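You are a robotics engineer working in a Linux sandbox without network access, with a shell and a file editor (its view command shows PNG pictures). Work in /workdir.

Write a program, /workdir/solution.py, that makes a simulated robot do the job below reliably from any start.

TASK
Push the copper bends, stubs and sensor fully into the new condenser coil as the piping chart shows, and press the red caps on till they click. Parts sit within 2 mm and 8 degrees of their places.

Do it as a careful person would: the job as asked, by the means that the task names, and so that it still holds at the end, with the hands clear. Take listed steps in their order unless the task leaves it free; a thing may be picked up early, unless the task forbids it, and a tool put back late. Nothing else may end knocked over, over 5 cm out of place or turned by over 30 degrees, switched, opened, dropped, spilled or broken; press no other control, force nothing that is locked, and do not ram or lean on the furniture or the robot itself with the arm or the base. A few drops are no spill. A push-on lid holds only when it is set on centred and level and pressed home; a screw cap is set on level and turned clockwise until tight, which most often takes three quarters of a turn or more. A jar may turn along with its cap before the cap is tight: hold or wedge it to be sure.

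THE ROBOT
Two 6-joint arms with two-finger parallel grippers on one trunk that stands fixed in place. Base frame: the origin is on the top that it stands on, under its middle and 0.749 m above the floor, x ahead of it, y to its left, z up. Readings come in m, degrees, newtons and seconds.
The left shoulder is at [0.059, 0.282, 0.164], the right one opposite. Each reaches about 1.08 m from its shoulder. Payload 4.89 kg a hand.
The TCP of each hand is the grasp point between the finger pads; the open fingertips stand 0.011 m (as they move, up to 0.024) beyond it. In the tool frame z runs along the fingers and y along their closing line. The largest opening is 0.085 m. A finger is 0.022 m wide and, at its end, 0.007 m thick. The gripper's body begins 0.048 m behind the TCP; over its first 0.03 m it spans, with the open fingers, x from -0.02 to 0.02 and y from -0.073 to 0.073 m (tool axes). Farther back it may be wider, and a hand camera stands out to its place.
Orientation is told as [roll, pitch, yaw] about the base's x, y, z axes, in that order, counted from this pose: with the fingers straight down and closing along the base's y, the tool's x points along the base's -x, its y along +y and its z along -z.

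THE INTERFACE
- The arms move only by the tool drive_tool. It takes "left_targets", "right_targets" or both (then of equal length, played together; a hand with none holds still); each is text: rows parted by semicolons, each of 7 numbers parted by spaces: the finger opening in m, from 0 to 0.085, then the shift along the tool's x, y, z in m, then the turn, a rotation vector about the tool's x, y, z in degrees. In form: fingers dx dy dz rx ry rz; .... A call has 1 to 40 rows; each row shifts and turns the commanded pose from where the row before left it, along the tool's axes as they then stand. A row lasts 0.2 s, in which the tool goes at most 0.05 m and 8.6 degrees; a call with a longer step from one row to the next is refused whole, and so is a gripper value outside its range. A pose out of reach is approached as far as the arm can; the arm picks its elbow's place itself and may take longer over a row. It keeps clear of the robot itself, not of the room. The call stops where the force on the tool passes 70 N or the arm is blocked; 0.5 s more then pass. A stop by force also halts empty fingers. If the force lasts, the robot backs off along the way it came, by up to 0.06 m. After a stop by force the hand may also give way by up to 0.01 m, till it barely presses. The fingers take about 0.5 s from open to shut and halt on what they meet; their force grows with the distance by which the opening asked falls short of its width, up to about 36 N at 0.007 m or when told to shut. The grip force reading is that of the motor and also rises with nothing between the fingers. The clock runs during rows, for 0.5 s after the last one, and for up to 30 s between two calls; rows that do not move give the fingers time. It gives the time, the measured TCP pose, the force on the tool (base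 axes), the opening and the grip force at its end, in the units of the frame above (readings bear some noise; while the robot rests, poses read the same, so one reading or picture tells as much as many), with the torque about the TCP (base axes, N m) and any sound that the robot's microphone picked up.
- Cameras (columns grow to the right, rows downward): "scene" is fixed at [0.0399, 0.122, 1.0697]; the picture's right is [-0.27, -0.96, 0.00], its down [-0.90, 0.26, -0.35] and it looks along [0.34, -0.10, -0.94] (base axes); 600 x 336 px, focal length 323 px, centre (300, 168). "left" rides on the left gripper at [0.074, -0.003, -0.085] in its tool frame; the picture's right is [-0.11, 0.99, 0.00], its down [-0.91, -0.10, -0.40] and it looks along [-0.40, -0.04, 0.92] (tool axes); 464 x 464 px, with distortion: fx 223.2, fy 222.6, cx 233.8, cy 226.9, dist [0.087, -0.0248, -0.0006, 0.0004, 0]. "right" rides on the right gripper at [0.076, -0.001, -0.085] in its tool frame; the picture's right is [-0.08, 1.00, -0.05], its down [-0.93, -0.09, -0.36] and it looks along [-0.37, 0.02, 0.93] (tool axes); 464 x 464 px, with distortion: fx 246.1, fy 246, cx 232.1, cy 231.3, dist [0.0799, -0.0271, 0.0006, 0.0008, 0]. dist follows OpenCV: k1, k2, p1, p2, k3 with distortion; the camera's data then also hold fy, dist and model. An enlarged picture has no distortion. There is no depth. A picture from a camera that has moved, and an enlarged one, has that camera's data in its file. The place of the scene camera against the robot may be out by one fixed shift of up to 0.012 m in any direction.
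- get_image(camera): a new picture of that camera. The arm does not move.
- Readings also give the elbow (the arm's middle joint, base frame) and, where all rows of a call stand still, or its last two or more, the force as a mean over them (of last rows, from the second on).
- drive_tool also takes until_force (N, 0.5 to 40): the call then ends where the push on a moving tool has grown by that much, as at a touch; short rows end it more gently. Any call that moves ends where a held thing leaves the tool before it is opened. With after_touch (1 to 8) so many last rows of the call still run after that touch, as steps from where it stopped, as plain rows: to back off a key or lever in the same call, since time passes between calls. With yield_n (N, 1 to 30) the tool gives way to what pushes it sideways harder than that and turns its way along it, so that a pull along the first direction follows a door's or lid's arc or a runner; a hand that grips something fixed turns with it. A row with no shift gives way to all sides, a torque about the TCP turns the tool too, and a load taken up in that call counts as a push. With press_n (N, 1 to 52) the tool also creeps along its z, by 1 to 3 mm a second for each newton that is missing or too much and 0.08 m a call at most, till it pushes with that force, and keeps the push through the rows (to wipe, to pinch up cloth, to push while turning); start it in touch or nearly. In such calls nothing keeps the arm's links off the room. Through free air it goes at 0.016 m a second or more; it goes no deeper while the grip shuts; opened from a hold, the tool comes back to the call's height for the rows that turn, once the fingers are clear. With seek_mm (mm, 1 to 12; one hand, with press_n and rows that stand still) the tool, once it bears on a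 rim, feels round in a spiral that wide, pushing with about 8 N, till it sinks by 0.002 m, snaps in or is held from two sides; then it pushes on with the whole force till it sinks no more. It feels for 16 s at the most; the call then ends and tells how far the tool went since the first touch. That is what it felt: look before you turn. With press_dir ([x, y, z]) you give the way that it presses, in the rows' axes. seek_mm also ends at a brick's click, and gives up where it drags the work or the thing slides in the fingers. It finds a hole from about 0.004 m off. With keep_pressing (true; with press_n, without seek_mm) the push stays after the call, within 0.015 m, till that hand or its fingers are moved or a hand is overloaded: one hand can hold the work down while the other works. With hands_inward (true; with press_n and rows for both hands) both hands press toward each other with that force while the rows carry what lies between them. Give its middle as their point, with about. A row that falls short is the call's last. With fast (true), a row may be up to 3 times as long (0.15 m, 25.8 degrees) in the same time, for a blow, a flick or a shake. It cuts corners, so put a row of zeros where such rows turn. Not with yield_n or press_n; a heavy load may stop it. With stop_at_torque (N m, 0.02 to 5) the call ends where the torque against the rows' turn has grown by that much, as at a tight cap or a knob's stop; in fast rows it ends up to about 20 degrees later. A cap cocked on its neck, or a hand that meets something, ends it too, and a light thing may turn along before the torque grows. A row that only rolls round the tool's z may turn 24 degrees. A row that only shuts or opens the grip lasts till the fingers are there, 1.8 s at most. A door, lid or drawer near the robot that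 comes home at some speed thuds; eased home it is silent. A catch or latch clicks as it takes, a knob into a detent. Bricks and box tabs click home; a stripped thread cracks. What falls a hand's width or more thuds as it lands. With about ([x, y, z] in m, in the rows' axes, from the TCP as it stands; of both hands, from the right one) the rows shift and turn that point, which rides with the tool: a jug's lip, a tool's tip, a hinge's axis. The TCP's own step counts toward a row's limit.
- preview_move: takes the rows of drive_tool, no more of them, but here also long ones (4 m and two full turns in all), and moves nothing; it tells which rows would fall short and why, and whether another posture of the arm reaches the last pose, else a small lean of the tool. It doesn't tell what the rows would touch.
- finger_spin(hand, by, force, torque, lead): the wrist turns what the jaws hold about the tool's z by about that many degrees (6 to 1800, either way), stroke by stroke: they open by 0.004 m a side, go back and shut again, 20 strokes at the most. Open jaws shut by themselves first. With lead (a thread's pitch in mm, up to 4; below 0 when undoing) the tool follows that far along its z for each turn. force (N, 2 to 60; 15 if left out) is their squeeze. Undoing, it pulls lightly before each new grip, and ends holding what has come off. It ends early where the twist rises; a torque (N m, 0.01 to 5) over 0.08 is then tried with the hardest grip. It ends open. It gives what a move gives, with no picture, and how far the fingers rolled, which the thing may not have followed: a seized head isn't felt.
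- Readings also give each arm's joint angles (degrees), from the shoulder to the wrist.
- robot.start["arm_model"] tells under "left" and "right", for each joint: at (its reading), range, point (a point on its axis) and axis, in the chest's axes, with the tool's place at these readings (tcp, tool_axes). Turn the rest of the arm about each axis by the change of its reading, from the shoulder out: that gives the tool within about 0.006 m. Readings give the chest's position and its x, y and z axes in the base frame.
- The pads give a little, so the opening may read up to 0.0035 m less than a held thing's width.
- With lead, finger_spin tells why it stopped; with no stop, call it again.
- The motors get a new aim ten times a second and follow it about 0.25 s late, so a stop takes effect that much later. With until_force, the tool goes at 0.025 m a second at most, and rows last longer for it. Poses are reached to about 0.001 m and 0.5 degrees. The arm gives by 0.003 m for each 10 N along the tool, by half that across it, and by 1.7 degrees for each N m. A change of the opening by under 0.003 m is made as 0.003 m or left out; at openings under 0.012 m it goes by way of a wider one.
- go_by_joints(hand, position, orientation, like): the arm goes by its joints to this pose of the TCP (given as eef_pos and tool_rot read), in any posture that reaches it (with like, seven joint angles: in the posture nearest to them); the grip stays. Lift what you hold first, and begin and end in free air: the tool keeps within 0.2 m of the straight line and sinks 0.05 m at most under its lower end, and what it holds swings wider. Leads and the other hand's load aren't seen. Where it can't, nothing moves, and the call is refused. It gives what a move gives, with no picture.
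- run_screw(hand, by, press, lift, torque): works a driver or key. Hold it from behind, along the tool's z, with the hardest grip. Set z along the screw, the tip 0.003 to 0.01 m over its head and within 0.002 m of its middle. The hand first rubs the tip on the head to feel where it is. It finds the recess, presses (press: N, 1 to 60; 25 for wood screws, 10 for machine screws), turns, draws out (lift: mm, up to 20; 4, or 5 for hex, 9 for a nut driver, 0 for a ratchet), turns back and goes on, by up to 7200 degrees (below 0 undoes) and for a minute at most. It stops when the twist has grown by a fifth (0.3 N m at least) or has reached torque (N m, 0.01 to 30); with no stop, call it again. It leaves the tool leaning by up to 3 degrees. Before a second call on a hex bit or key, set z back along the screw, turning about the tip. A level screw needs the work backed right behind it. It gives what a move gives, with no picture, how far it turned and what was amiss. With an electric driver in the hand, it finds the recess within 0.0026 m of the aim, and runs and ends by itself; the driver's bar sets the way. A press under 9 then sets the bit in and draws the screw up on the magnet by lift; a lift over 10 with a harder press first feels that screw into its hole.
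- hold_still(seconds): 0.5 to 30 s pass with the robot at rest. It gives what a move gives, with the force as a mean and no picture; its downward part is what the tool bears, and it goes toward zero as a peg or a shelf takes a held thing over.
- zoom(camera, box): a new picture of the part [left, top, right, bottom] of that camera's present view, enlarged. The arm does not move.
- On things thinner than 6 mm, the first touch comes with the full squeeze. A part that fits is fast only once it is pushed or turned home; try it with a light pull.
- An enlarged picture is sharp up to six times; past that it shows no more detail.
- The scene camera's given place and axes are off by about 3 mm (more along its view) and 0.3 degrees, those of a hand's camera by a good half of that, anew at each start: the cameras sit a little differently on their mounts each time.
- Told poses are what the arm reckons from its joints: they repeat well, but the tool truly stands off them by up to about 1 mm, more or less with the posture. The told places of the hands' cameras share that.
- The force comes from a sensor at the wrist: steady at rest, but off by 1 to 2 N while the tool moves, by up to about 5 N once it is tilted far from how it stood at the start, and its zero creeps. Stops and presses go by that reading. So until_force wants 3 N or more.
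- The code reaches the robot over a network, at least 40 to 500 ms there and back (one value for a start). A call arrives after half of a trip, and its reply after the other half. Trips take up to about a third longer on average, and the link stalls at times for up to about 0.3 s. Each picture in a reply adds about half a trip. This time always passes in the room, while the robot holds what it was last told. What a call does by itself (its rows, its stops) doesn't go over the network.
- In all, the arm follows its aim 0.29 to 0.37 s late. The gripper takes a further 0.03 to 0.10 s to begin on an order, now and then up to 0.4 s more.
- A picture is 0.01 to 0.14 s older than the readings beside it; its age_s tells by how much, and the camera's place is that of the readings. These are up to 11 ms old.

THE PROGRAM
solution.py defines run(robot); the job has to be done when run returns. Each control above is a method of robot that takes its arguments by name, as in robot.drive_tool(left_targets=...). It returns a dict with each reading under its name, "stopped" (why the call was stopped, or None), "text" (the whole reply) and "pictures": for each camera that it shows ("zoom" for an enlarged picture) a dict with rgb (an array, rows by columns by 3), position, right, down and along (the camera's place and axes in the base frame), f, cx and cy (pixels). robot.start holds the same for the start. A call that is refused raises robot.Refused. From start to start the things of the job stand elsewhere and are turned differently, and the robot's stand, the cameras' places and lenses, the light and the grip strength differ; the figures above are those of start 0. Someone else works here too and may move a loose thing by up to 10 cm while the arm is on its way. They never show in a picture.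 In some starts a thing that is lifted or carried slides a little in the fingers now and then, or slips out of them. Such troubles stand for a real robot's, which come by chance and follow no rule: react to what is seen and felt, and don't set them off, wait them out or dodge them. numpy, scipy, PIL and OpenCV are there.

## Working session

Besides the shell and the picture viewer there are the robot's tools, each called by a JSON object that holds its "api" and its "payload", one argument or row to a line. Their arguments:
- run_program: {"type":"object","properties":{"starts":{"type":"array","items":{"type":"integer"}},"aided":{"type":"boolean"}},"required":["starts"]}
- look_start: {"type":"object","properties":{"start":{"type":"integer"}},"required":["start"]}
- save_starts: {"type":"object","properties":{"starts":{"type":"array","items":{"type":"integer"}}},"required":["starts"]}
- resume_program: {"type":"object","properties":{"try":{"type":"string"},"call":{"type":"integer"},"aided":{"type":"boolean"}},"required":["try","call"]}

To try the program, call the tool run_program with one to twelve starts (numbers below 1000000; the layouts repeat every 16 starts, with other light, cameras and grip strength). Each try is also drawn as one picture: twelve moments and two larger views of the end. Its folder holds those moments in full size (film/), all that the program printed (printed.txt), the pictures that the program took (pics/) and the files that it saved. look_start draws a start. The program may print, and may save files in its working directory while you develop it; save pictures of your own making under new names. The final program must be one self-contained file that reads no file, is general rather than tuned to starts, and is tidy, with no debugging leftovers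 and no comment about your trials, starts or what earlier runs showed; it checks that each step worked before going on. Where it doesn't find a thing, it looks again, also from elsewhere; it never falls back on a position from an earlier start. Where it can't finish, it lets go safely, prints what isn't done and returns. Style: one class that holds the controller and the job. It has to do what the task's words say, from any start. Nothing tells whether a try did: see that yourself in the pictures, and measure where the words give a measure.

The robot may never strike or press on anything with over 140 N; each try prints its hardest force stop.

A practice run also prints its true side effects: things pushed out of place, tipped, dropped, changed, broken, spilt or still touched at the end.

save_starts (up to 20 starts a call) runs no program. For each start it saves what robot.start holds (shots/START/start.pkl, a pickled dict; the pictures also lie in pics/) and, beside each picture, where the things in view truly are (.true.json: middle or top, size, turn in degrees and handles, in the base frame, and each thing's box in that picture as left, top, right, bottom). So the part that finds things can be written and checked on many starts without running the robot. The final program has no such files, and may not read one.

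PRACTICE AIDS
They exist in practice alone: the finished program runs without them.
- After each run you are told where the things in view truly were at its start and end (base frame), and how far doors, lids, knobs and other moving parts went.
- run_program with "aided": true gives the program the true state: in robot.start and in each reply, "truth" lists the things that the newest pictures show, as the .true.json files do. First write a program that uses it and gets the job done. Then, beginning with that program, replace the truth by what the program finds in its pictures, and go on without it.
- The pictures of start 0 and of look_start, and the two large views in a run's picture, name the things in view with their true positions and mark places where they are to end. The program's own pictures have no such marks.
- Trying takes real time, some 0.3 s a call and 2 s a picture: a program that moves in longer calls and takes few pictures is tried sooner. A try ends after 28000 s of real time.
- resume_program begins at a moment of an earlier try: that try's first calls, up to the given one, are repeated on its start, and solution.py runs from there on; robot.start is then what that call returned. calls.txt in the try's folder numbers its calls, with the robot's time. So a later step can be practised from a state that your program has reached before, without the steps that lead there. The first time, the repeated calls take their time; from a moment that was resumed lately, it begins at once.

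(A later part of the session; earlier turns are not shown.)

```bash
cd /workdir/dev; sed -n 1,520p main.py
```

```text
"""Fits the bends, stubs, sensor and caps into the condenser coil as its piping chart shows.

The coil's tube ends locate the work and calibrate the hand cameras. Each part is found by its
outline, gripped where the arm has room, measured in the fingers by the other hand's camera, led
into its place by touch, and pressed home with the shut fingertips.

Poses are 4 x 4 matrices, lengths are in metres and angles in degrees. The coil's frame lies on the
bench under its middle, x towards the back row. A part's frame lies at its foot, z up.
"""
import heapq
import itertools
import math
from contextlib import suppress
from functools import lru_cache
from types import SimpleNamespace

import cv2
import numpy as np
from numpy.linalg import inv, norm
from scipy.optimize import least_squares, minimize
from scipy.spatial import cKDTree
from scipy.spatial.transform import Rotation

SIDE = {"left": 1.0, "right": -1.0}
OTHER = {"left": "right", "right": "left"}
DOWN = np.diag([-1.0, 1.0, -1.0, 1.0])
MIRROR = {"left": np.diag([1.0, -1.0, 1.0, 1.0]), "right": np.eye(4)}

# The right arm; the left one is its mirror image.
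SHOULDER = np.array([0.06, -0.42, 0.164])
UPPER_ARM, FOREARM, WRIST_SIDE, WRIST, TOOL = 0.425, 0.392, 0.134, 0.1, 0.242
JOINT_RANGE = np.array([[-130, -75, 35, -58, 20, -169], [130, 105, 160, 266, 160, 169]])
PARKED_JOINTS = (-22, 102, 80, 90, -82)
WIDE, JAW_SPARE = 0.085, 0.008
ARM_YIELD = 0.0003  # metres for each newton
ARM_PLATES = [((-0.04, y - 0.1, -0.02), (0.162, y + 0.1, 0.004)) for y in (-0.42, 0.42)]
SHOULDER_RIM = np.array([[0.058 * math.cos(turn), y, 0.058 * math.sin(turn), 0.012]
                         for y in (0.17, 0.195) for turn in np.radians(range(0, 360, 15))])
# The robot refuses to come closer to itself than this.
ELBOW_LIMIT, ARMS_APART = 158, 0.036
HAND_GUARD = np.array([[0, 0, -0.02, 0.073], [0, 0, -0.06, 0.073], [0.082, 0, -0.099, 0.034]])

# The work at nominal size; the measured pitch of the coil scales it.
PITCH, TUBE, RIM_RADIUS, RIM_HEIGHT = 0.031, 0.006, 0.0082, 0.095
HOLES = np.array([[(row - 0.5) * PITCH * 0.75 ** 0.5, (5.75 - row / 2 - i) * PITCH, RIM_HEIGHT]
                  for row in (0, 1) for i in range(12)])
WELL = np.array([-0.042, 0.0, 0.092])
END_PLATE = np.array([[x, y, 0.081] for x in (-0.028, 0.028) for y in np.linspace(-0.186, 0.186, 49)])
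HEIGHT = {"short": 0.0365, "tall": 0.0525, "necked": 0.044, "collared": 0.05, "sensor": 0.0415,
          "cap": 0.017}
DEPTH = {"short": 0.009, "tall": 0.009, "necked": 0.009, "collared": 0.009, "sensor": 0.02,
         "cap": 0.012}
SPAN = {"short": PITCH, "tall": PITCH * 3 ** 0.5}
PROFILE_MM = {
    "necked": [(0, 5.2), (1, 6), (25, 6), (30, 3.15), (44, 3.15)],
    "collared": [(0, 5.2), (1, 6), (35.5, 6), (36, 8.2), (37, 8.2), (38, 6), (50, 6)],
    "sensor": [(0, 2.3), (1, 2.85), (21, 2.85), (21.1, 5.7), (38.5, 5.7), (41.5, 3.8)],
    "cap": [(0, 9), (16, 9), (17, 8.2)],
}
# Where a part can be pinched: the point between the pads, the turns that take y to the closing
# line, the width there and a cost.
FACES, ENDS = [(0, 0, 0), (0, 0, 180)], [(90, 0, 0), (-90, 0, 0)]
LEGS, ALL_ROUND = [(0, 0, 90), (0, 0, 270)], [(0, 0, turn) for turn in range(0, 360, 15)]
PINCHES = {
    "short": [((0, 0, 0.0305), FACES, 0.012, 0), ((0, 0, 0.0155), LEGS, 0.043, 2),
              ((0, 0, 0.006), LEGS, 0.043, 3),
              *(((x, 0, z), LEGS, 0.012, 4) for x in (-0.0155, 0.0155) for z in (0.005, 0.012))],
    "tall": [((0, 0, 0.0475), FACES, 0.012, 0), ((0, 0, 0.029), LEGS, 0.0657, 2),
             ((0, 0, 0.0465), ENDS, 0.012, 4),
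             *(((x, 0, z), LEGS, 0.012, 4) for x in (-0.0268, 0.0268) for z in (0.007, 0.019, 0.031))],
    "necked": [((0, 0, 0.039), ALL_ROUND, 0.0063, 0), ((0, 0, 0.021), ALL_ROUND, 0.012, 2),
               ((0, 0, 0.007), ALL_ROUND, 0.012, 3), ((0, 0, 0.022), ENDS, 0.044, 3)],
    "collared": [((0, 0, 0.046), ALL_ROUND, 0.012, 0), ((0, 0, 0.021), ALL_ROUND, 0.012, 2),
                 ((0, 0, 0.007), ALL_ROUND, 0.012, 3), ((0, 0, 0.025), ENDS, 0.05, 3)],
    "sensor": [((0, 0, 0.034), ALL_ROUND, 0.0114, 0), ((0, 0, 0.027), ALL_ROUND, 0.0114, 2),
               ((0, 0, 0.006), ALL_ROUND, 0.0057, 3), ((0, 0, 0.0207), ENDS, 0.0415, 4)],
    "cap": [((0, 0, 0.0115), ALL_ROUND, 0.018, 0), ((0, 0, 0.005), ALL_ROUND, 0.018, 2),
            ((0, 0, 0.0085), ENDS, 0.017, 3)],
}
# Where that point lies on the pads: beside their middle, behind their edge, and a cost.
ON_PAD = [(0, 0.007, 0), (0, 0.0045, 0.4), (-0.006, 0.007, 0.7), (0.006, 0.007, 0.7),
          (-0.0075, 0.003, 1.2), (0.0075, 0.003, 1.2)]
NAME = {"short": "short bend", "tall": "tall bend", "necked": "necked stub",
        "collared": "collared stub", "sensor": "sensor", "cap": "cap"}
# What is left over of the parts that go into the coil gets a second turn before the caps.
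STAGES = (("short",), ("tall",), ("necked", "collared"), ("sensor",)) * 2 + (("cap",),)

# Boxes (low and high corner) to keep out of: the coil, and the bench's fixed equipment round it.
COIL_TOP = [((-0.0335, -0.1975, 0.077), (0.0335, 0.1975, 0.081)),
            ((-0.022, -0.187, 0.08), (0.022, 0.187, RIM_HEIGHT)),
            ((-0.052, -0.012, 0.069), (-0.033, 0.012, 0.073)),
            ((-0.048, -0.006, 0.07), (-0.036, 0.006, 0.092))]
FITTED_PARTS = [((-0.022, -0.187, RIM_HEIGHT), (0.022, 0.187, 0.141))]
COIL_FOOT = [((-0.03, -0.19, 0), (0.03, 0.19, 0.078)),
             ((-0.05, -0.203, 0), (0.05, 0.203, 0.008)),
             ((-0.039, 0.127, 0), (0.039, 0.169, 0.048)),
             ((-0.039, -0.169, 0), (0.039, -0.127, 0.048))]
CHART = [((-0.003, -0.209, 0), (0.006, 0.209, 0.305))]
RACK = [((-0.101, -0.064, 0), (0.101, 0.064, 0.016))]
RACK_UNDER_GROOVES = [((-0.101, -0.064, 0), (0.101, 0.064, 0.008))]
HOLDER = [((-0.007, -0.007, 0), (0.007, 0.007, 0.02)),
          ((-0.016, -0.01, 0), (0.016, 0.01, 0.004)),
          ((-0.01, -0.016, 0), (0.01, 0.016, 0.004))]
TALL_FIXTURES = [((0.38, -2, 0), (0.6, 2, 2)),
                 ((0.108, 0.445, 0), (0.172, 1.5, 0.066)),
                 ((0.24, 0.41, 0), (0.305, 0.475, 0.245)),
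                 ((0.2, 0.455, 0), (0.345, 0.6, 0.285)),
                 ((0.15, 0.5, 0), (0.22, 0.57, 0.265)),
                 ((0.17, 0.665, 0), (0.4, 1.5, 0.275))]

STILL = (0, 0, 0, 0, 0, 0)
LEAST_ROOM = 0.001
PRESS_FORCES = (51, 56, 61)
SEATED_WITHIN = 0.0012


def pose(shift=(0, 0, 0), turn=(0, 0, 0)):
    """A pose from a shift and a rotation vector."""
    frame = np.eye(4)
    frame[:3, :3] = cv2.Rodrigues(np.radians(np.asarray(turn, float)))[0]
    frame[:3, 3] = shift
    return frame


def turn_of(frame):
    return Rotation.from_matrix(frame[:3, :3]).as_rotvec(degrees=True)


def raised(frame, height):
    return pose((0, 0, height)) @ frame


def downward(position, yaw=0.0, pitch=0.0):
    """A tool pose with the fingers down, pitched about their closing line."""
    return pose(position, (0, 0, yaw)) @ pose(turn=(0, pitch, 0)) @ DOWN


def apply(frame, points):
    return np.asarray(points) @ frame[:3, :3].T + frame[:3, 3]


def unit(vectors):
    return vectors / np.maximum(norm(vectors, axis=-1, keepdims=True), 1e-12)


def grid(*axes):
    return np.stack(np.meshgrid(*axes, indexing="ij"), -1).squeeze()


def lattice(*axes):
    """All the points of a grid, one a row."""
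    return grid(*axes).reshape(-1, len(axes))


def boxes(corners, radius=0.0):
    """Solids, one a row: three axes, middle, half sizes and the radius of a skin round the box."""
    low, high = np.array(corners, float).transpose(1, 0, 2)
    return np.c_[np.tile(np.eye(3).ravel(), (len(low), 1)), (low + high) / 2, abs(high - low) / 2,
                 np.full(len(low), radius)]


def rod(start, end, radius, half_width=0.0):
    """A round-ended solid between two points, which may be widened along x."""
    start, end = np.asarray(start, float), np.asarray(end, float)
    z = unit(end - start)
    y = unit(np.array([0, z[2], -z[1]])) if abs(z[0]) < 0.9999 else np.array([0.0, 1.0, 0.0])
    x = [y[1] * z[2] - y[2] * z[1], y[2] * z[0], -y[1] * z[0]]
    sizes = [half_width, 0, norm(end - start) / 2, radius]
    return np.concatenate([x, y, z, (start + end) / 2, sizes])[None]


def moved(frame, solids):
    axes = solids[:, :9].reshape(-1, 3, 3) @ frame[:3, :3].T
    return np.hstack([axes.reshape(-1, 9), apply(frame, solids[:, 9:12]), solids[:, 12:]])


def padded(solids, margin):
    return np.c_[solids[:, :15], solids[:, 15] + margin]


def distances(points, solids):
    """How far each point is from the nearest solid; below zero inside it."""
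    axes = solids[:, :9].reshape(-1, 3, 3).transpose(1, 0, 2)
    local = axes @ points.T - (axes * solids[:, 9:12]).sum(2)[..., None]
    beyond = abs(local) - solids[:, 12:15].T[..., None]
    outside = np.sqrt((np.maximum(beyond, 0) ** 2).sum(0)) + np.minimum(beyond.max(0), 0)
    return (outside - solids[:, 15:]).min(0)


def spacing(frame, spheres, solids):
    """The least distance from spheres (x, y, z, radius) that ride on a frame to the solids."""
    return (distances(apply(frame, spheres[:, :3]), solids) - spheres[:, 3]).min()


def crossed(eye, rays, solids):
    """Which rays from the eye meet one of the solids."""
    hit = np.zeros(rays.shape[:-1], bool)
    for solid in solids:
        axes, half = solid[:9].reshape(3, 3), solid[12:15] + solid[15]
        slope = 1 / (axes @ rays.reshape(-1, 3).T + 1e-12)
        middle, spread = (axes @ (solid[9:12] - eye))[:, None] * slope, half[:, None] * abs(slope)
        enter, leave = (middle - spread).max(0), (middle + spread).min(0)
        hit |= ((enter < leave) & (enter > 0)).reshape(hit.shape)
    return hit


def balls(solids):
    """Spheres that stand for the solids in tests of clearance."""
    found = []
    for solid in solids:
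        step = max(1.3 * solid[15], 0.007)
        ticks = [np.linspace(-half, half, math.ceil(2 * half / step) + 1) for half in solid[12:15]]
        points = lattice(*ticks) @ solid[:9].reshape(3, 3) + solid[9:12]
        found.append(np.c_[points, np.full(len(points), solid[15])])
    return np.vstack(found)


def fingertip(gap):
    """How far the fingertips stand beyond the TCP at this opening."""
    return math.sqrt(0.057 ** 2 - (gap / 2 - 0.0057) ** 2) - 0.0328


def finger_solids(gap):
    tip, y = fingertip(gap), gap / 2
    one = boxes([((-0.011, y, tip - 0.037), (0.011, y + 0.007, tip)),
                 ((-0.0075, y + 0.007, tip - 0.04), (0.0075, y + 0.0135, tip - 0.0065))])
    return np.vstack([one, moved(MIRROR["left"], one)])


@lru_cache(None)
def hand_solids(gap):
    """The gripper in the tool frame; the last solid is its camera."""
    tip, y = fingertip(gap), gap / 2
    knuckle = (0, 0.057 + 0.14 * gap, -0.063 - 0.3 * gap)
    links = np.vstack([rod((0, y + 0.007, tip - 0.044), (0, 0.013, -0.078), 0.007, 0.0125),
                       rod((0, y + 0.025, tip - 0.049), knuckle, 0.008, 0.008)])
    return np.vstack([finger_solids(gap), links, moved(MIRROR["left"], links),
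                      boxes([((-0.003, -0.026, -0.1), (0.003, 0.026, -0.066))], 0.018),
                      rod((0, 0, -0.125), (0, 0, -0.265), 0.046),
                      boxes([((-0.047, -0.008, -0.115), (-0.04, 0.008, -0.092))], 0.016),
                      rod((0.05, 0, -0.115), (0.082, 0, -0.099), 0.027)])


@lru_cache(None)
def hand_balls(gap):
    return balls(hand_solids(gap))


def joints_for(hand, tool):
    """The joint angles that give this tool pose with the elbow up, or None."""
    tool = MIRROR[hand] @ tool @ MIRROR[hand]
    x, y, z = tool[:3, 3] - TOOL * tool[:3, 2] - SHOULDER
    if math.hypot(x, y) < WRIST_SIDE + 0.025:
        return None
    pan = math.atan2(y, x) - math.asin(WRIST_SIDE / math.hypot(x, y))
    local = pose(turn=(0, 0, -math.degrees(pan))) @ tool @ DOWN
    dip = math.atan2(local[0, 2], local[2, 2])
    out = math.sqrt(x * x + y * y - WRIST_SIDE ** 2) - WRIST * math.cos(dip)
    up = z + WRIST * math.sin(dip)
    cosine = (out * out + up * up - UPPER_ARM ** 2 - FOREARM ** 2) / (2 * UPPER_ARM * FOREARM)
    if max(abs(cosine), abs(local[1, 2])) >= 1:
        return None
    elbow = math.acos(cosine)
    lift = math.atan2(out, up) - math.atan2(FOREARM * math.sin(elbow), UPPER_ARM + FOREARM * cosine)
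    joints = np.degrees([pan, lift, elbow, lift + elbow - dip, math.acos(-local[1, 2]),
                         -math.atan2(local[1, 0], local[1, 1])])
    return joints if ((joints > JOINT_RANGE[0]) & (joints < JOINT_RANGE[1])).all() else None


def arm_frames(hand, joints):
    """The frames of the shoulder, elbow, wrist and tool."""
    pan, lift, bend, dip, roll, spin = joints
    shoulder = MIRROR[hand] @ pose(SHOULDER, (0, 0, pan)) @ pose(turn=(0, lift, 0))
    elbow = shoulder @ pose((0, 0, UPPER_ARM), (0, bend, 0))
    wrist = elbow @ pose((0, WRIST_SIDE, FOREARM), (0, -dip, 0))
    tool = wrist @ pose((WRIST, 0, 0), (90 - roll, 0, 0)) @ DOWN @ pose((0, 0, TOOL), (0, 0, spin))
    return shoulder, elbow, wrist, tool @ MIRROR[hand]


@lru_cache(None)
def link_solids():
    """The upper arm, forearm and wrist, each in its own frame."""
    return (np.vstack([rod((0, 0, 0), (0, 0.16, 0), 0.066),
                       rod((0, 0.138, 0), (0, 0.138, UPPER_ARM), 0.06),
                       rod((0, 0, UPPER_ARM), (0, 0.16, UPPER_ARM), 0.066)]),
            rod((0, 0.007, 0), (0, 0.007, FOREARM), 0.05),
            np.vstack([rod((0, -0.155, 0), (0, 0, 0), 0.05),
                       rod((-0.025, 0, 0), (WRIST, 0, 0), 0.05)]))


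@lru_cache(None)
def link_balls():
    return [balls(solids) for solids in link_solids()]


def pan_limit(hand, solids):
    """How far outwards an arm can swing before its shoulder's housing meets the solids."""
    for pan in range(-20, JOINT_RANGE[0, 0], -1):
        if spacing(arm_frames(hand, (pan, 0, 0, 0, 0, 0))[0], SHOULDER_RIM, solids) < 0:
            break
    return pan


@lru_cache(None)
def parking(hand, limit):
    """The resting place of an arm with this pan limit, and the room that its upper arm takes there."""
    shoulder, _, _, tool = arm_frames(hand, (max(-52, limit + 3), *PARKED_JOINTS))
    return SimpleNamespace(tool=tool, solids=padded(moved(shoulder, link_solids()[0]), ARMS_APART))


@lru_cache(None)
def trunk():
    """The robot's middle with the mast of its scene camera."""
    return np.vstack([boxes([((-0.11, -0.028, 0), (0.078, 0.028, 0.105)),
                             ((-0.055, -0.055, 0), (0.055, 0.055, 0.07))]),
                      rod((0, 0, 0.1), (-0.15, 0, 0.8), 0.025)])


@lru_cache(None)
def arm_base(hand):
    return moved(MIRROR[hand], rod(SHOULDER * [1, 1, 0], SHOULDER, 0.068))


@lru_cache(None)
def shape(kind, scale):
    """A part as a run of rings, as points all over its skin, and as solids."""
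    if kind in SPAN:
        arc, half, radius = np.linspace(0, np.pi / 2, 7), SPAN[kind] / 2, PITCH / 2
        leg = HEIGHT[kind] - TUBE - radius
        x = np.r_[-half, -half, radius - half - radius * np.cos(arc)]
        z, lean = np.r_[0, 0.001, leg + radius * np.sin(arc)], np.r_[0, 0, arc]
        x, z, lean = np.r_[x, -x[::-1]], np.r_[z, z[::-1]], np.r_[lean, np.pi - lean[::-1]]
        radii = np.where(z > 0, TUBE, 0.0052)
        knots = np.c_[x, 0 * x, np.maximum(z, TUBE)][[0, 3, 6, 11, 14, 17]] * scale
        solids = np.vstack([rod(a, b, TUBE + 0.001) for a, b in zip(knots, knots[1:])])
    else:
        z, radii = np.array(PROFILE_MM[kind]).T / 1000
        x = lean = 0 * z
        core = radii.max() - 0.005
        solids = boxes([((-core, -core, 0.005), (core, core, z[-1] * scale - 0.005))], 0.005)
    around = np.linspace(0, 2 * np.pi, 24, endpoint=False)[:, None]
    across = np.c_[np.cos(lean), 0 * lean, -np.sin(lean)][:, None]
    spokes = np.cos(around) * across + np.sin(around) * [0, 1, 0]
    rings = (np.c_[x, 0 * x, z][:, None] + radii[:, None, None] * spokes) * scale
    skin = [np.linspace(a, b, int(norm(a - b, axis=1).max() / 0.0008) + 2)
            for a, b in zip(rings, rings[1:])]
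    pieces = {"sensor": {"copper": rings[:3], "blue": rings[3:]},
              "cap": {"red": rings}}.get(kind, {"copper": rings})
    return SimpleNamespace(rings=rings, pieces=pieces, skin=np.vstack(skin).reshape(-1, 3), solids=solids,
                           spins=[pose(turn=turn) for turn in (FACES if kind in SPAN else ALL_ROUND)],
                           middle=np.array([0, 0, HEIGHT[kind] * scale / 2]))


@lru_cache(None)
def holds(kind, scale):
    """The ways to hold a part: cost, the tool's pose and the pinched point in its frame, and width."""
    found, skin = [], shape(kind, scale).skin
    for point, turns, width, cost in PINCHES[kind]:
        point, width = np.multiply(point, scale), width * scale
        jaws = np.vstack([finger_solids(width + spare) for spare in (0.001, JAW_SPARE)])
        for pitch, (aside, depth, extra) in itertools.product(range(-165, 181, 15), ON_PAD):
            jaw = downward((0, 0, 0), 0, pitch) @ pose((aside, 0, depth - fingertip(width)))
            for turn in turns:
                tool = pose(point, turn) @ jaw
                if kind in SPAN or turn == turns[0]:
                    fits = distances(apply(inv(tool), skin), jaws).min() > 0
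                if fits:
                    lean = math.acos(np.clip(-tool[2, 2], -1, 1))
                    found.append((cost + extra + 3 * lean, tool, point, width))
    return found


def loose_part(kind, frame, quality):
    """A part on the bench: not yet examined closely, nor found blocked by something on top of it."""
    return SimpleNamespace(kind=kind, pose=frame, quality=quality, examined=False, blocked=False)


def alike(grip, other):
    return grip.hand == other.hand and norm((grip.tool - other.tool) * [1, 1, 1, 30]) < 0.45


def signature(kind, frame):
    """A pose in round numbers, without the turns that leave this kind of part as it is."""
    across = np.outer(frame[:3, 0], frame[:3, 0]) * (kind in SPAN)
    return tuple(np.c_[frame[:3, 2:], across].round(3).flat)


def varied(guesses):
    """The first five (kind, pose) that differ, with two at most of one kind and lean."""
    chosen = []
    for kind, frame in guesses:
        rivals = [other[:3, 2] for its_kind, other in chosen
                  if its_kind == kind and abs(other[2, 2] - frame[2, 2]) < 0.4]
        if len(chosen) < 5 and len(rivals) < 2 and all(axis @ frame[:3, 2] < 0.95 for axis in rivals):
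            chosen.append((kind, frame))
    return chosen


def project(view, points, camera=None):
    """The pixels at which a view shows these points."""
    camera = view.camera if camera is None else camera
    local = (points - camera[:3, 3]) @ camera[:3, :3]
    flat = local[..., :2] / np.maximum(local[..., 2:], 1e-3)
    r2 = np.minimum((flat * flat).sum(-1, keepdims=True), 2.5)
    return flat * (1 + view.dist[0] * r2 + view.dist[1] * r2 * r2) * view.focal + view.centre


def rays_of(view, pixels):
    flat = bent = (pixels - view.centre) / view.focal
    for _ in range(4):
        r2 = np.minimum((flat * flat).sum(-1, keepdims=True), 2.5)
        flat = bent / (1 + view.dist[0] * r2 + view.dist[1] * r2 * r2)
    return flat @ view.camera[:3, :2].T + view.camera[:3, 2]


def pixels_per_metre(view, point):
    return view.focal[0] / max((point - view.camera[:3, 3]) @ view.camera[:3, 2], 0.05)


def sample(image, pixels):
    """The image's values at these pixels; zero outside it."""
    where = pixels.reshape(len(pixels), -1, 2).astype(np.float32)
    values = cv2.remap(image, where, None, cv2.INTER_LINEAR)
    return values.reshape(pixels.shape[:-1] + image.shape[2:])


def blurred(image, sigma):
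    return cv2.GaussianBlur(image.astype(np.float32), (0, 0), sigma)


def ramp(values, low, high):
    return np.clip((values - low) / (high - low), 0, 1).astype(np.float32)


def disc(radius):
    return cv2.getStructuringElement(cv2.MORPH_ELLIPSE, (2 * round(radius) + 1,) * 2)


def shown(view, solids):
    """The mask of where the solids lie in a view."""
    height, width = view.rgb.shape[:2]
    pixels = grid(np.arange(1.5, height, 4), np.arange(1.5, width, 4))[..., ::-1]
    hit = crossed(view.camera[:3, 3], rays_of(view, pixels), solids)
    return cv2.resize(hit.astype(np.float32), (width, height))


def silhouette(rings, border):
    """The mask of a run of projected rings, and where its first pixel lies."""
    corner = np.floor(rings.min((0, 1))) - border
    mask = np.zeros((np.ceil(rings.max((0, 1))) - corner + border + 1).astype(int)[::-1], np.uint8)
    fine = np.round((rings - corner) * 16).astype(np.int32)
    for i in range(len(fine) - 1):
        cv2.fillConvexPoly(mask, cv2.convexHull(fine[i:i + 2].reshape(-1, 2)), 1, shift=4)
    return mask, corner


class CoilFitter:
    """Drives both arms and does the job. A step that does not work raises RuntimeError."""

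    def __init__(self, robot):
        self.robot = robot
        self.state = robot.start
        self.aim = {hand: self.tool(hand) for hand in SIDE}
        self.gap = dict.fromkeys(SIDE, WIDE)
        self.trim = {hand: np.eye(4) for hand in SIDE}
        self.tone = {}
        self.lens = {hand: self.view_of(hand, robot.start["pictures"][hand]) for hand in SIDE}
        self.mount = {hand: inv(self.tool(hand)) @ self.lens[hand].camera for hand in SIDE}
        self.pan_limit = dict.fromkeys(SIDE, JOINT_RANGE[0, 0])
        self.coil = {}
        self.work = np.eye(4)
        self.chart = None
        self.scale = 1.0
        self.slots = []
        self.parts = []
        self.held = None
        self.slides = {hand: [0.0] for hand in SIDE}
        self.worker = "right"
        self.hindered = None
        self.surveys = 0
        self.surveyed = False
        self.clicks = 0
        self.mishaps = []
        self.tried = []
        self.random = np.random.default_rng(0)

    # ------------------------------------------------------------------ room to move

    def shape(self, kind):
        return shape(kind, self.scale)

    def screens(self):
        """What stands high enough to hide a part, apart from the arms."""
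        solids = [trunk()] + [arm_base(hand) for hand in SIDE]
        if self.coil:
            solids += [moved(self.work, boxes(np.array(COIL_TOP) * self.scale)),
                       moved(self.work, boxes(TALL_FIXTURES))]
        else:
            solids.append(boxes([((0.56, -2, 0), (1, 2, 2)), ((0.35, -2, 0), (1, 2, 0.29))]))
        if self.chart is not None:
            solids.append(self.chart)
        elif self.coil:
            solids.append(moved(self.work, boxes([((0.17, -0.4, 0), (0.4, 0.4, 0.12)),
                                                  ((0.22, -0.4, 0), (0.4, 0.4, 0.28))])))
        solids += [moved(self.work @ slot.pose, self.shape(slot.kind).solids)
                   for slot in self.slots if slot.filled]
        return np.vstack(solids)

    def low_fixtures(self, rack=RACK):
        things = (((0, 0, 0), COIL_FOOT), ((-0.105, 0, 0), HOLDER),
                  ((0.0175, 0.305, 0), rack), ((0.0175, -0.305, 0), rack))
        return np.vstack([moved(self.work @ pose(place), boxes(np.array(corners) * self.scale))
                          for place, corners in things] + [boxes(ARM_PLATES)])

    def bench(self):
        return boxes([((-1, -2, -1), (2, 2, self.work[2, 3]))])

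    def obstacles(self, but=None):
        loose = [moved(part.pose, self.shape(part.kind).solids) for part in self.parts if part is not but]
        return np.vstack([self.screens(), self.low_fixtures()] + loose)
```

```bash
cd /workdir/dev; sed -n 520,960p main.py
```

```text
        return np.vstack([self.screens(), self.low_fixtures()] + loose)

    def arm_solids(self, hand):
        """The whole arm as it stands now; the last solid is its camera."""
        frames = arm_frames(hand, self.joints(hand))
        return np.vstack([moved(frame, link) for frame, link in zip(frames, link_solids())]
                         + [moved(self.tool(hand), hand_solids(self.gap[hand]))])

    def clearance(self, hand, tool, gap, solids, floor=-0.001, load=None):
        """The arm's room among the solids, weighted by how much each part of it needs; -1 out of reach."""
        spheres = hand_balls(gap) if load is None else np.vstack([hand_balls(gap), load])
        lowest = (apply(tool, spheres[:, :3])[:, 2] - spheres[:, 3]).min() - self.work[2, 3]
        joints = joints_for(hand, tool) if lowest > floor else None
        if joints is None:
            return -1.0
        shoulder, elbow, wrist, _ = arm_frames(hand, joints)
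        upper_arm = np.vstack([arm_base(hand), moved(shoulder, link_solids()[0])])
        forearm = padded(moved(elbow, link_solids()[1]), 0.007)
        solids = np.vstack([solids, parking(OTHER[hand], self.pan_limit[OTHER[hand]]).solids])
        return min(spacing(tool, spheres, np.vstack([solids, forearm])),
                   spacing(elbow, link_balls()[1], solids),
                   spacing(wrist, link_balls()[2], np.vstack([solids, upper_arm, self.bench()])),
                   3 * spacing(shoulder, link_balls()[0], trunk()),
                   3 * spacing(tool, HAND_GUARD, upper_arm) - max(gap - 0.035, 0),
                   5 * lowest + 0.0025,
                   0.015 * min(ELBOW_LIMIT - joints[2], joints[0] - self.pan_limit[hand]))

    def apart(self, hand, tool):
        """How much nearer the arm at this pose may come to the other one as it stands; -1 out of reach."""
        other, joints = padded(self.arm_solids(OTHER[hand]), ARMS_APART), joints_for(hand, tool)
        if joints is None:
            return -1.0
        links = zip(arm_frames(hand, joints), link_balls() + [hand_balls(self.gap[hand])])
        return min(spacing(frame, spheres, other) for frame, spheres in links)

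    def load(self, hand):
        """What the hand carries, as spheres in the tool frame."""
        if self.held is None or hand != self.worker:
            return None
        return balls(moved(self.held.pose, self.shape(self.held.kind).solids))

    @staticmethod
    def sweep(hand, start, end):
        """Tool poses, a row apart, along the straight way between two sets of joint angles."""
        probe = [arm_frames(hand, joints)[3] for joints in np.linspace(start, end, 7)]
        steps = [inv(a) @ b for a, b in zip(probe, probe[1:])]
        rows = 6 * max(max(norm(step[:3, 3]) / 0.043, norm(turn_of(step)) / 7.8) for step in steps)
        return [arm_frames(hand, joints)[3] for joints in np.linspace(start, end, int(rows) + 2)[1:]]

    @staticmethod
    def effort(start, end):
        return norm((end - start) * [1.3, 1.2, 1.0, 0.5, 0.8, 0.6]) / 100

    def outset(self, hand):
        """Where a way begins: at the hand's aim, or back within the joints' range if it has left that."""
        if joints_for(hand, self.aim[hand]) is not None:
            return self.aim[hand]
        return arm_frames(hand, np.clip(self.joints(hand), JOINT_RANGE[0] + 1, JOINT_RANGE[1] - 1))[3]

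    def route(self, hand, goal, detours=0):
        """The shortest clear way to the goal through raised poses and random detours, or None."""
        solids = np.vstack([self.obstacles(), padded(self.arm_solids(OTHER[hand]), ARMS_APART)])
        start, gap, load = self.outset(hand), self.gap[hand], self.load(hand)

        def room_at(tool, floor):
            return min(self.clearance(hand, tool, gap, solids, floor, load), self.apart(hand, tool))

        def clear(tool):
            need = min(room - 0.2 * abs(room) + 0.12 * norm(tool[:3, 3] - end[:3, 3]) for end, room in ends)
            return room_at(tool, 0.02) > min(need, 0.025)

        ends = [(end, room_at(end, -1)) for end in (start, goal)]
        if joints_for(hand, start) is None or ends[1][1] <= 0:
            return None
        stops = [raised(end, height) for end in (start, goal) for height in (0.06, 0.13, 0.22)]
        stops += [pose(np.array([x, y * SIDE[hand], 0.36]) - end[:3, 3]) @ end
                  for x, y in ((0.38, 0.2), (0.4, 0.5)) for end in (start, goal, DOWN)]
        stops += [pose(self.random.normal((0, 0, 0.05), 0.06)) @ end @ pose(turn=self.random.normal(0, 12, 3))
                  for end in (start, goal) * detours]
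        nodes = [joints_for(hand, tool) for tool in [start, goal] + list(filter(clear, stops))]
        ways, queue = {}, [(0.0, 0.0, 0, 0)]
        while queue and 1 not in ways:
            _, cost, node, before = heapq.heappop(queue)
            if node in ways:
                continue
            leg = self.sweep(hand, nodes[before], nodes[node]) if node else []
            if all(map(clear, leg)):
                ways[node] = ways.get(before, []) + leg
                for after, joints in enumerate(nodes):
                    total = cost + self.effort(nodes[node], joints) + 0.03
                    heapq.heappush(queue, (total + self.effort(joints, nodes[1]), total, after, node))
        return ways.get(1)

    # ------------------------------------------------------------------ moving

    def tool(self, hand):
        frame = pose(self.state[hand + "_eef_pos"])
        frame[:3, :3] = Rotation.from_euler("xyz", self.state[hand + "_tool_rot"], True).as_matrix()
        return frame @ DOWN

    def joints(self, hand):
        return np.delete(self.state[hand + "_joint angles"], 2)

    def stands_at(self, hand, goal):
        miss = inv(goal) @ self.tool(hand)
        return norm(miss[:3, 3]) < 0.004 and norm(turn_of(miss)) < 2

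    def drive(self, hand, rows, **options):
        """Plays rows of shifts and turns; tells whether the call was stopped."""
        text = "; ".join(" ".join(f"{v:.6f}" for v in (self.gap[hand], *row)) for row in rows)
        try:
            self.state = self.robot.drive_tool(**{hand + "_targets": text}, **options)
        except self.robot.Refused as refusal:
            raise RuntimeError(f"a move was refused: {refusal}") from refusal
        heard = str(self.state.get("heard", ""))
        self.clicks += "snap" in heard or "click" in heard
        if "the other arm" in self.state["text"]:
            self.hindered = hand
        if self.held is not None and self.gap[self.worker] == 0:
            self.check_grip()
        return bool(self.state["stopped"])

    def settle(self, hand, goal):
        """Lets a free hand catch up, then makes up a small miss; tells whether it was stopped."""
        for share in (0, 1):
            miss = inv(self.tool(hand)) @ goal
            free = norm(miss[:3, 3]) < 0.012 and norm(self.state[hand + "_wrist_force"]) < 7
            row = share * free * np.r_[miss[:3, 3], np.clip(turn_of(miss), -4, 4)]
            if not self.stands_at(hand, goal) and self.drive(hand, [row]):
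                return True
        return False

    def follow(self, hand, way, step=0.048, **options):
        """Moves in straight lines through the poses; tells whether it got to the last."""
        poses = [self.aim[hand]]
        for goal in way:
            start, change = poses[-1], inv(poses[-1]) @ goal
            shift, turn = change[:3, 3], turn_of(change)
            count = int(max(norm(shift) / step, norm(turn) / 8.4)) + 1
            poses += [start @ pose(shift * i / count, turn * i / count) for i in range(1, count + 1)]
        steps = [inv(a) @ b for a, b in zip(poses, poses[1:])]
        rows = [(*change[:3, 3], *turn_of(change)) for change in steps]
        stopped = any(self.drive(hand, rows[i:i + 40], **options) for i in range(0, len(rows), 40))
        if not (stopped or options):
            stopped = self.settle(hand, poses[-1])
        arrived = not stopped and self.stands_at(hand, poses[-1])
        miss = inv(poses[-1]) @ self.tool(hand)
        share = 0.0 if options and not stopped else 0.3 if arrived else 1.0
        self.aim[hand] = poses[-1] @ pose(share * miss[:3, 3], share * turn_of(miss))
        return arrived

    def go(self, hand, *way, **options):
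        if not self.follow(hand, way, **options):
            raise RuntimeError(f"the {hand} hand was held up")

    def back_off(self, hand, height, step=0.02):
        """Rises out of a touch, after which the arm's aim has to be read anew."""
        goal = raised(self.aim[hand], height)
        self.follow(hand, [goal], step)
        if self.state["stopped"]:
            self.follow(hand, [goal], step, until_force=20)
        self.aim[hand] = self.tool(hand)

    def travel(self, hand, goal, onward=()):
        """Goes round all obstacles. Parks the other arm if it was or is in the way, here or onward."""
        hindered, self.hindered, way = self.hindered == hand, None, None
        if not hindered and all(self.apart(hand, tool) > 0 for tool in onward):
            way = self.route(hand, goal) or self.route(hand, goal, 8)
        if way is None:
            self.park(OTHER[hand])
            way = self.route(hand, goal) or self.route(hand, goal, 25)
        if way is None:
            raise RuntimeError(f"the {hand} hand has no clear way")
        self.go(hand, *way)

    def park(self, hand):
        """Takes the arm out of the work, if there is a way."""
        goal = parking(hand, self.pan_limit[hand]).tool
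        if not self.stands_at(hand, goal):
            way = self.route(hand, goal) or self.route(hand, goal, 25)
            if way is not None:
                self.go(hand, *way)

    def set_gap(self, hand, gap):
        gap = round(min(gap, WIDE), 3)
        if gap != self.gap[hand]:
            self.gap[hand] = gap
            if self.drive(hand, [STILL] * 2):
                self.aim[hand] = self.tool(hand)
                self.drive(hand, [STILL] * 2)

    def force(self, hand):
        return self.state[hand + "_wrist_force"][2]

    def press(self, hand, force):
        """Bears down until the wrist reads this force, aiming inwards as far as the arm yields outwards."""
        inwards = unit((apply(MIRROR[hand], SHOULDER) - self.aim[hand][:3, 3]) * [1, 1, 0])
        way = (0.18 * inwards - [0, 0, 1]) @ self.aim[hand][:3, :3]
        lowest = self.tool(hand)[2, 3] - 0.021
        for gain in (0.75, 1, 1, 1, 1, 1, 1, 1):
            missing = force - self.force(hand)
            if missing < 2 or self.tool(hand)[2, 3] < lowest:
                break
            count = int(missing / 4) + 1
            row = (*gain * ARM_YIELD * missing / count * way, 0, 0, 0)
            if self.drive(hand, [row] * count + [STILL]):
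                break
        self.aim[hand] = self.tool(hand)
        return self.aim[hand][2, 3]

    def feel_down(self, hand, goal, force):
        """Creeps to the goal or until it meets something; gives the height left to go."""
        self.follow(hand, [goal], 0.0012, until_force=force)
        return self.tool(hand)[2, 3] - goal[2, 3]

    def easiest(self, hand, choices, gap, room, test=None):
        """Of (cost, pose) choices, the cheapest to get to that leaves this much room."""
        now, solids, ranked = self.joints(hand), self.obstacles(), []
        for cost, tool in choices:
            joints = joints_for(hand, tool)
            if joints is not None:
                ranked.append((cost + self.effort(now, joints), tool))
        for _, tool in sorted(ranked, key=lambda choice: choice[0]):
            if self.clearance(hand, tool, gap, solids) > room and (test is None or test(tool)):
                return tool
        raise RuntimeError(f"the {hand} hand has no room there")

    def visit(self, hand, frame, yaw=0.0, pitch=0.0):
        """Takes the open hand to a viewpoint, or as near to it as there is room; False if it cannot."""
        turned = downward((0, 0, 0), yaw, pitch)
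        offsets = lattice((0, 0.04, 0.08, 0.14), np.arange(4) * 0.05 * SIDE[hand], (0, 0.03, 0.06))
        choices = [(8 * abs(offset).sum(), frame @ pose(offset, (0, 100 * offset[0], 0)) @ turned)
                   for offset in offsets]
        try:
            self.set_gap(hand, WIDE)
            self.travel(hand, self.easiest(hand, choices, WIDE, 0.02))
            return True
        except RuntimeError:
            return False

    # ------------------------------------------------------------------ taking pictures

    def view_of(self, hand, picture):
        camera = pose(picture["position"])
        axes = np.array([picture["right"], picture["down"], picture["along"]]).T
        camera[:3, :3] = Rotation.from_matrix(axes).as_matrix()
        return SimpleNamespace(
            rgb=np.asarray(picture["rgb"]), camera=camera @ self.trim[hand],
            focal=np.array([picture["f"], picture.get("fy", picture["f"])]),
            centre=np.array([picture["cx"], picture["cy"]]) - 0.5, dist=picture.get("dist", (0, 0)))

    def look(self, hand, point=None, radius=0.06):
        """A picture by the hand's camera, whole or enlarged round a point."""
        if point is None:
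            return self.view_of(hand, self.robot.get_image(camera=hand)["pictures"][hand])
        lens = self.lens[hand]
        lens.camera, size = self.tool(hand) @ self.mount[hand], np.array(lens.rgb.shape[1::-1])
        half = int(np.clip(radius * pixels_per_metre(lens, point), size.min() / 12 + 1, size.min() / 2))
        middle = np.clip(project(lens, point), half, size - half).astype(int)
        box = [int(v) for v in (*(middle - half), *(middle + half))]
        return self.view_of(hand, self.robot.zoom(camera=hand, box=box)["pictures"]["zoom"])

    @staticmethod
    def mark_colours(view, point, gains, backdrop):
        """Maps copper, red and blue things about as far off as the point. Warmth is red over green."""
        detail, view.balanced = pixels_per_metre(view, point), np.minimum(view.rgb * gains, 255)
        log = np.log(blurred(view.balanced, 0.7 if detail < 1500 else 1.2) + 8)
        view.warmth, view.yellow = log[..., 0] - log[..., 1], log[..., 1] - log[..., 2]
        window = np.ones((int(0.012 * detail) * 2 + 1,) * 2, np.uint8)
        ground = cv2.morphologyEx(cv2.medianBlur(view.warmth, 5), cv2.MORPH_OPEN, window)
        view.ground, view.light = np.maximum(ground, backdrop), log.mean(2)
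        view.warm = ramp(view.warmth - view.ground, 0.04, 0.14)
        view.red = ramp(view.warmth - view.yellow, 0.28, 0.48)
        view.blue = ramp(-view.warmth - view.yellow, 0.05, 0.35)

    def mark_parts(self, view, point, gains, backdrop):
        """Marks the colours, with a tube's gleams and dark bore, but without the coil's blue foot."""
        self.mark_colours(view, point, gains, backdrop)
        detail = pixels_per_metre(view, point)

        def shaped(image, operation, radius):
            return cv2.morphologyEx(image, operation, disc(radius * detail))

        core = shaped(ramp(view.warm, 0.3, 1), cv2.MORPH_OPEN, 0.0005)
        gleam = ramp(shaped(shaped(view.light, cv2.MORPH_OPEN, 0.0005), cv2.MORPH_TOPHAT, 0.005), 0.2, 0.35)
        gleam *= shaped(core, cv2.MORPH_DILATE, 0.0025) * (1 - view.blue)
        added = np.maximum(shaped(np.maximum(core, gleam), cv2.MORPH_CLOSE, 0.0045) - view.warm, 0)
        view.warm += added
        view.warmth += added * np.maximum(view.ground + 0.2 - view.warmth, 0)
        view.red = shaped(view.red, cv2.MORPH_DILATE, 0.0007)
        plate = shown(view, moved(self.work, boxes(np.array(COIL_FOOT) * self.scale, 0.002))) > 0
        tint = blurred(view.balanced[..., 2] - view.balanced[..., 0], 1)
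        paint = tint[plate & (view.blue * view.seen > 0.5)]
        if len(paint):
            view.blue[plate] *= ramp(tint[plate] / np.percentile(paint, 70), 1.3, 1.7)

    @staticmethod
    def colour_map(view, colour):
        """How much each pixel looks like this colour; copper and red may pass for each other."""
        if colour == "blue":
            return view.blue
        return view.warm * (0.6 + 0.4 * (view.red if colour == "red" else 1 - view.red))

    def tone_of(self, views):
        """A camera's gains that make the coil's end plate grey, and the warmth of the bench under them."""
        def colours(spots):
            return np.vstack([sample(blurred(view.rgb, 1.5), project(view, apply(self.work, spots)))
                              for view in views])

        plate = colours(END_PLATE * self.scale)
        plate = plate[(plate.min(1) > 30) & (plate.max(1) < 245)]
        grey = np.median(unit(plate), 0) if len(plate) > 20 else np.ones(3)
        gains = grey.max() / grey
        wood = colours(lattice((-0.1, -0.08, 0.08, 0.1, 0.12), np.linspace(-0.2, 0.2, 41), 0)) * gains
        log = np.log(wood[wood[:, 0] > 1.1 * wood[:, 2] + 15] + 8)
        return gains, np.median(log[:, 0] - log[:, 1]) if len(log) else 0.15

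    def look_down(self, hand, point, radius=None):
        """A picture of the bench, with its parts and what is hidden in it marked."""
        view = self.look(hand) if radius is None else self.look(hand, point, radius)
        arms = np.vstack([self.arm_solids(hand)[:-1], self.arm_solids(OTHER[hand])])
        view.seen = ramp(shown(view, np.vstack([self.screens(), padded(arms, 0.002)])), 0.5, 0)
        self.mark_parts(view, point, *self.tone[hand, "whole" if radius is None else "zoom"])
        return view

    def vantage(self, hand, point, earlier):
        """A tool pose with a slanting view of the point from a new side, as little hidden as can be."""
        choices, solids = [], self.screens()
        for yaw, pitch, right, down in itertools.product(range(0, 360, 30), (0, -15, 20),
                                                         (-0.4, 0, 0.4), (-0.4, -0.1)):
            tool = downward((0, 0, 0), yaw, pitch)
            camera = tool @ self.mount[hand]
            sight = camera[:3, :3] @ unit(np.array([right, down, 1]))
            apart = min([math.degrees(math.acos(min(sight @ unit(point - view.camera[:3, 3]), 1)))
                         for view in earlier] + [55])
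            cost = abs(math.degrees(math.acos(-sight[2])) - 35) / 15 + (55 - apart) / 8 + abs(pitch) / 60
            cost += self.random.uniform(0, 2 * self.failures(point))
            choices += [(cost + 10 * far, pose(point - far * sight - camera[:3, 3]) @ tool)
                        for far in (0.25, 0.32, 0.42)]
        around = point + lattice((-0.004, 0.004), (-0.004, 0.004), (-0.015, 0.025))
        widely = point + lattice((-0.012, 0, 0.012), (-0.012, 0, 0.012), 0)

        def hidden(tool, points):
            eye = (tool @ self.mount[hand])[:3, 3]
            upper_arm = moved(arm_frames(hand, joints_for(hand, tool))[0], link_solids()[0])
            return crossed(eye, points - eye, np.vstack([solids, upper_arm])).mean()

        for points, most in ((around, 0), (widely, 0.25), (widely, 0.7)):
            with suppress(RuntimeError):
                return self.easiest(hand, choices, self.gap[hand], 0.025,
                                    lambda tool: hidden(tool, points) <= most)
        raise RuntimeError(f"the {hand} hand gets no view of a part")

    # ------------------------------------------------------------------ the coil and its chart

    @staticmethod
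    def spot_coil(view):
        """x, y, z, yaw and scale of the coil from the pattern of its tube ends, or None."""
        plane = grid(np.arange(0.08, 0.65, 0.0015), np.arange(-0.4, 0.4, 0.0015) + view.camera[1, 3],
                     RIM_HEIGHT)
        log = np.log(blurred(view.rgb, 0.8) + 8)
        warmth = sample(log[..., 0] - log[..., 1], project(view, plane))
        spots = blurred(warmth, 4.5) - blurred(warmth, 8)
        spots = plane[(spots == cv2.dilate(spots, np.ones((13, 13)))) & (spots > 0.015)][:, :2]
        tree, spots, holes = cKDTree(spots), spots @ [1, 1j], HOLES[:, :2] @ [1, 1j]
        tint, fits = log[..., 0] - log[..., 2] - 1, []
        for first, second in itertools.permutations(spots, 2):
            factor = (second - first) / (holes[10] - holes[1])
            if 0.88 < abs(factor) < 1.12 and factor.real > 0:
                laid = first + factor * (holes - holes[1])
                miss, match = tree.query(np.c_[laid.real, laid.imag])
                good = miss < 0.006
                if good.sum() >= 20:
                    factor, middle = np.polyfit(holes[good], spots[match][good], 1)
                    plate = middle + factor * (END_PLATE[:, :2] @ [1, 1j])
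                    plate = np.c_[plate.real, plate.imag, END_PLATE[:, 2]]
                    doubt = sample(tint, project(view, plate)).mean() - good.sum() / 100
                    fits.append((doubt, good.sum(), factor, middle))
        _, count, factor, middle = min(fits, key=lambda fit: fit[0], default=(0, 0, 0, 0))
        if count < 23:
            return None
        return np.array([middle.real, middle.imag, RIM_HEIGHT, np.angle(factor, True), abs(factor)])

    @staticmethod
    def rim_points(coil, radius):
        """Points round all the rims, and their outward directions."""
        around = np.linspace(0, 2 * np.pi, 20, endpoint=False)
        spokes = np.tile(np.c_[np.cos(around), np.sin(around), 0 * around], (24, 1))
        frame = pose(coil[:3], (0, 0, coil[3]))
        points = (np.repeat(HOLES * [1, 1, 0], 20, 0) + radius * spokes) * coil[4]
        return apply(frame, points), spokes @ frame[:3, :3].T

    def rim_edges(self, view, camera, coil, radius, reach):
        """Where the view shows rims against the end plate: their numbers, pixels and normals."""
        points, spokes = self.rim_points(coil, radius)
        slant = (camera[:3, 3] - points) / (camera[2, 3] - coil[2])
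        pixels = project(view, points, camera)
        inside = ((pixels > 10) & (pixels < np.array(view.rgb.shape[1::-1]) - 10)).all(1)
        offsets = np.linspace(-reach, reach, 41)
        lines = project(view, points[:, None] + spokes[:, None] * offsets[:, None], camera)
        colours = sample(blurred(view.rgb, 0.8), lines)
        fall = -np.gradient(colours[..., 0] - colours[..., 2], axis=1) * np.exp(-(offsets / reach) ** 2 / 2)
        peak = fall.argmax(1)
        use = inside & ((slant * spokes).sum(1) < 0.08) & (norm(slant, axis=1) < 1.25)
        if use.sum() < 20:
            raise RuntimeError("the coil is out of view")
        use = np.flatnonzero(use & (peak % 40 > 0) & (fall.max(1) > 0.4 * np.median(fall.max(1)[use])))
        along = unit(project(view, points + np.cross([0, 0, 1e-3], spokes), camera) - pixels)
        return use, lines[use, peak[use]], along[use, ::-1] * [1, -1]

    def fit_coil(self, views, coil, rim_height=None):
        """Fits the coil, and the camera's error on its mount, to the rims in several views."""
        prior = np.r_[coil, RIM_RADIUS, np.zeros(6)]
        spread = np.r_[0.02, 0.02, 0.01, 3, 0.03, 0.0002, [0.002] * 3, [0.2] * 3]
        values = prior.copy()
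        if rim_height is not None:
            prior[2], spread[2] = rim_height, 0.0001

        def misses(trial, edges):
            points = self.rim_points(trial, trial[5])[0]
            trim = pose(trial[6:9], trial[9:])
            off = [((found - project(view, points[use], view.camera @ trim)) * normals).sum(1)
                   for view, (use, found, normals) in zip(views, edges)]
            return np.r_[0.3 * np.arcsinh(np.concatenate(off) / 0.5), (trial - prior) / spread]

        for reach in (0.005, 0.004, 0.003, 0.002, 0.0012, 0.0012):
            trim = pose(values[6:9], values[9:])
            edges = [self.rim_edges(view, view.camera @ trim, values, values[5], reach) for view in views]
            result = least_squares(misses, values, x_scale=spread, args=(edges,), max_nfev=12)
            values = result.x
        if np.median(abs(result.fun)) > 0.3:
            raise RuntimeError("the coil's tube ends do not fit the pictures")
        return values[:5], pose(values[6:9], values[9:])

    def place_coil(self, hand, coil):
        self.scale = float(coil[4])
        self.work = self.coil[hand] = pose(coil[:3] - [0, 0, RIM_HEIGHT * coil[4]], (0, 0, coil[3]))
        finished = moved(self.work, boxes(np.array(FITTED_PARTS) * self.scale))
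        self.pan_limit = {either: pan_limit(either, finished) for either in SIDE}

    def find_coil(self):
```

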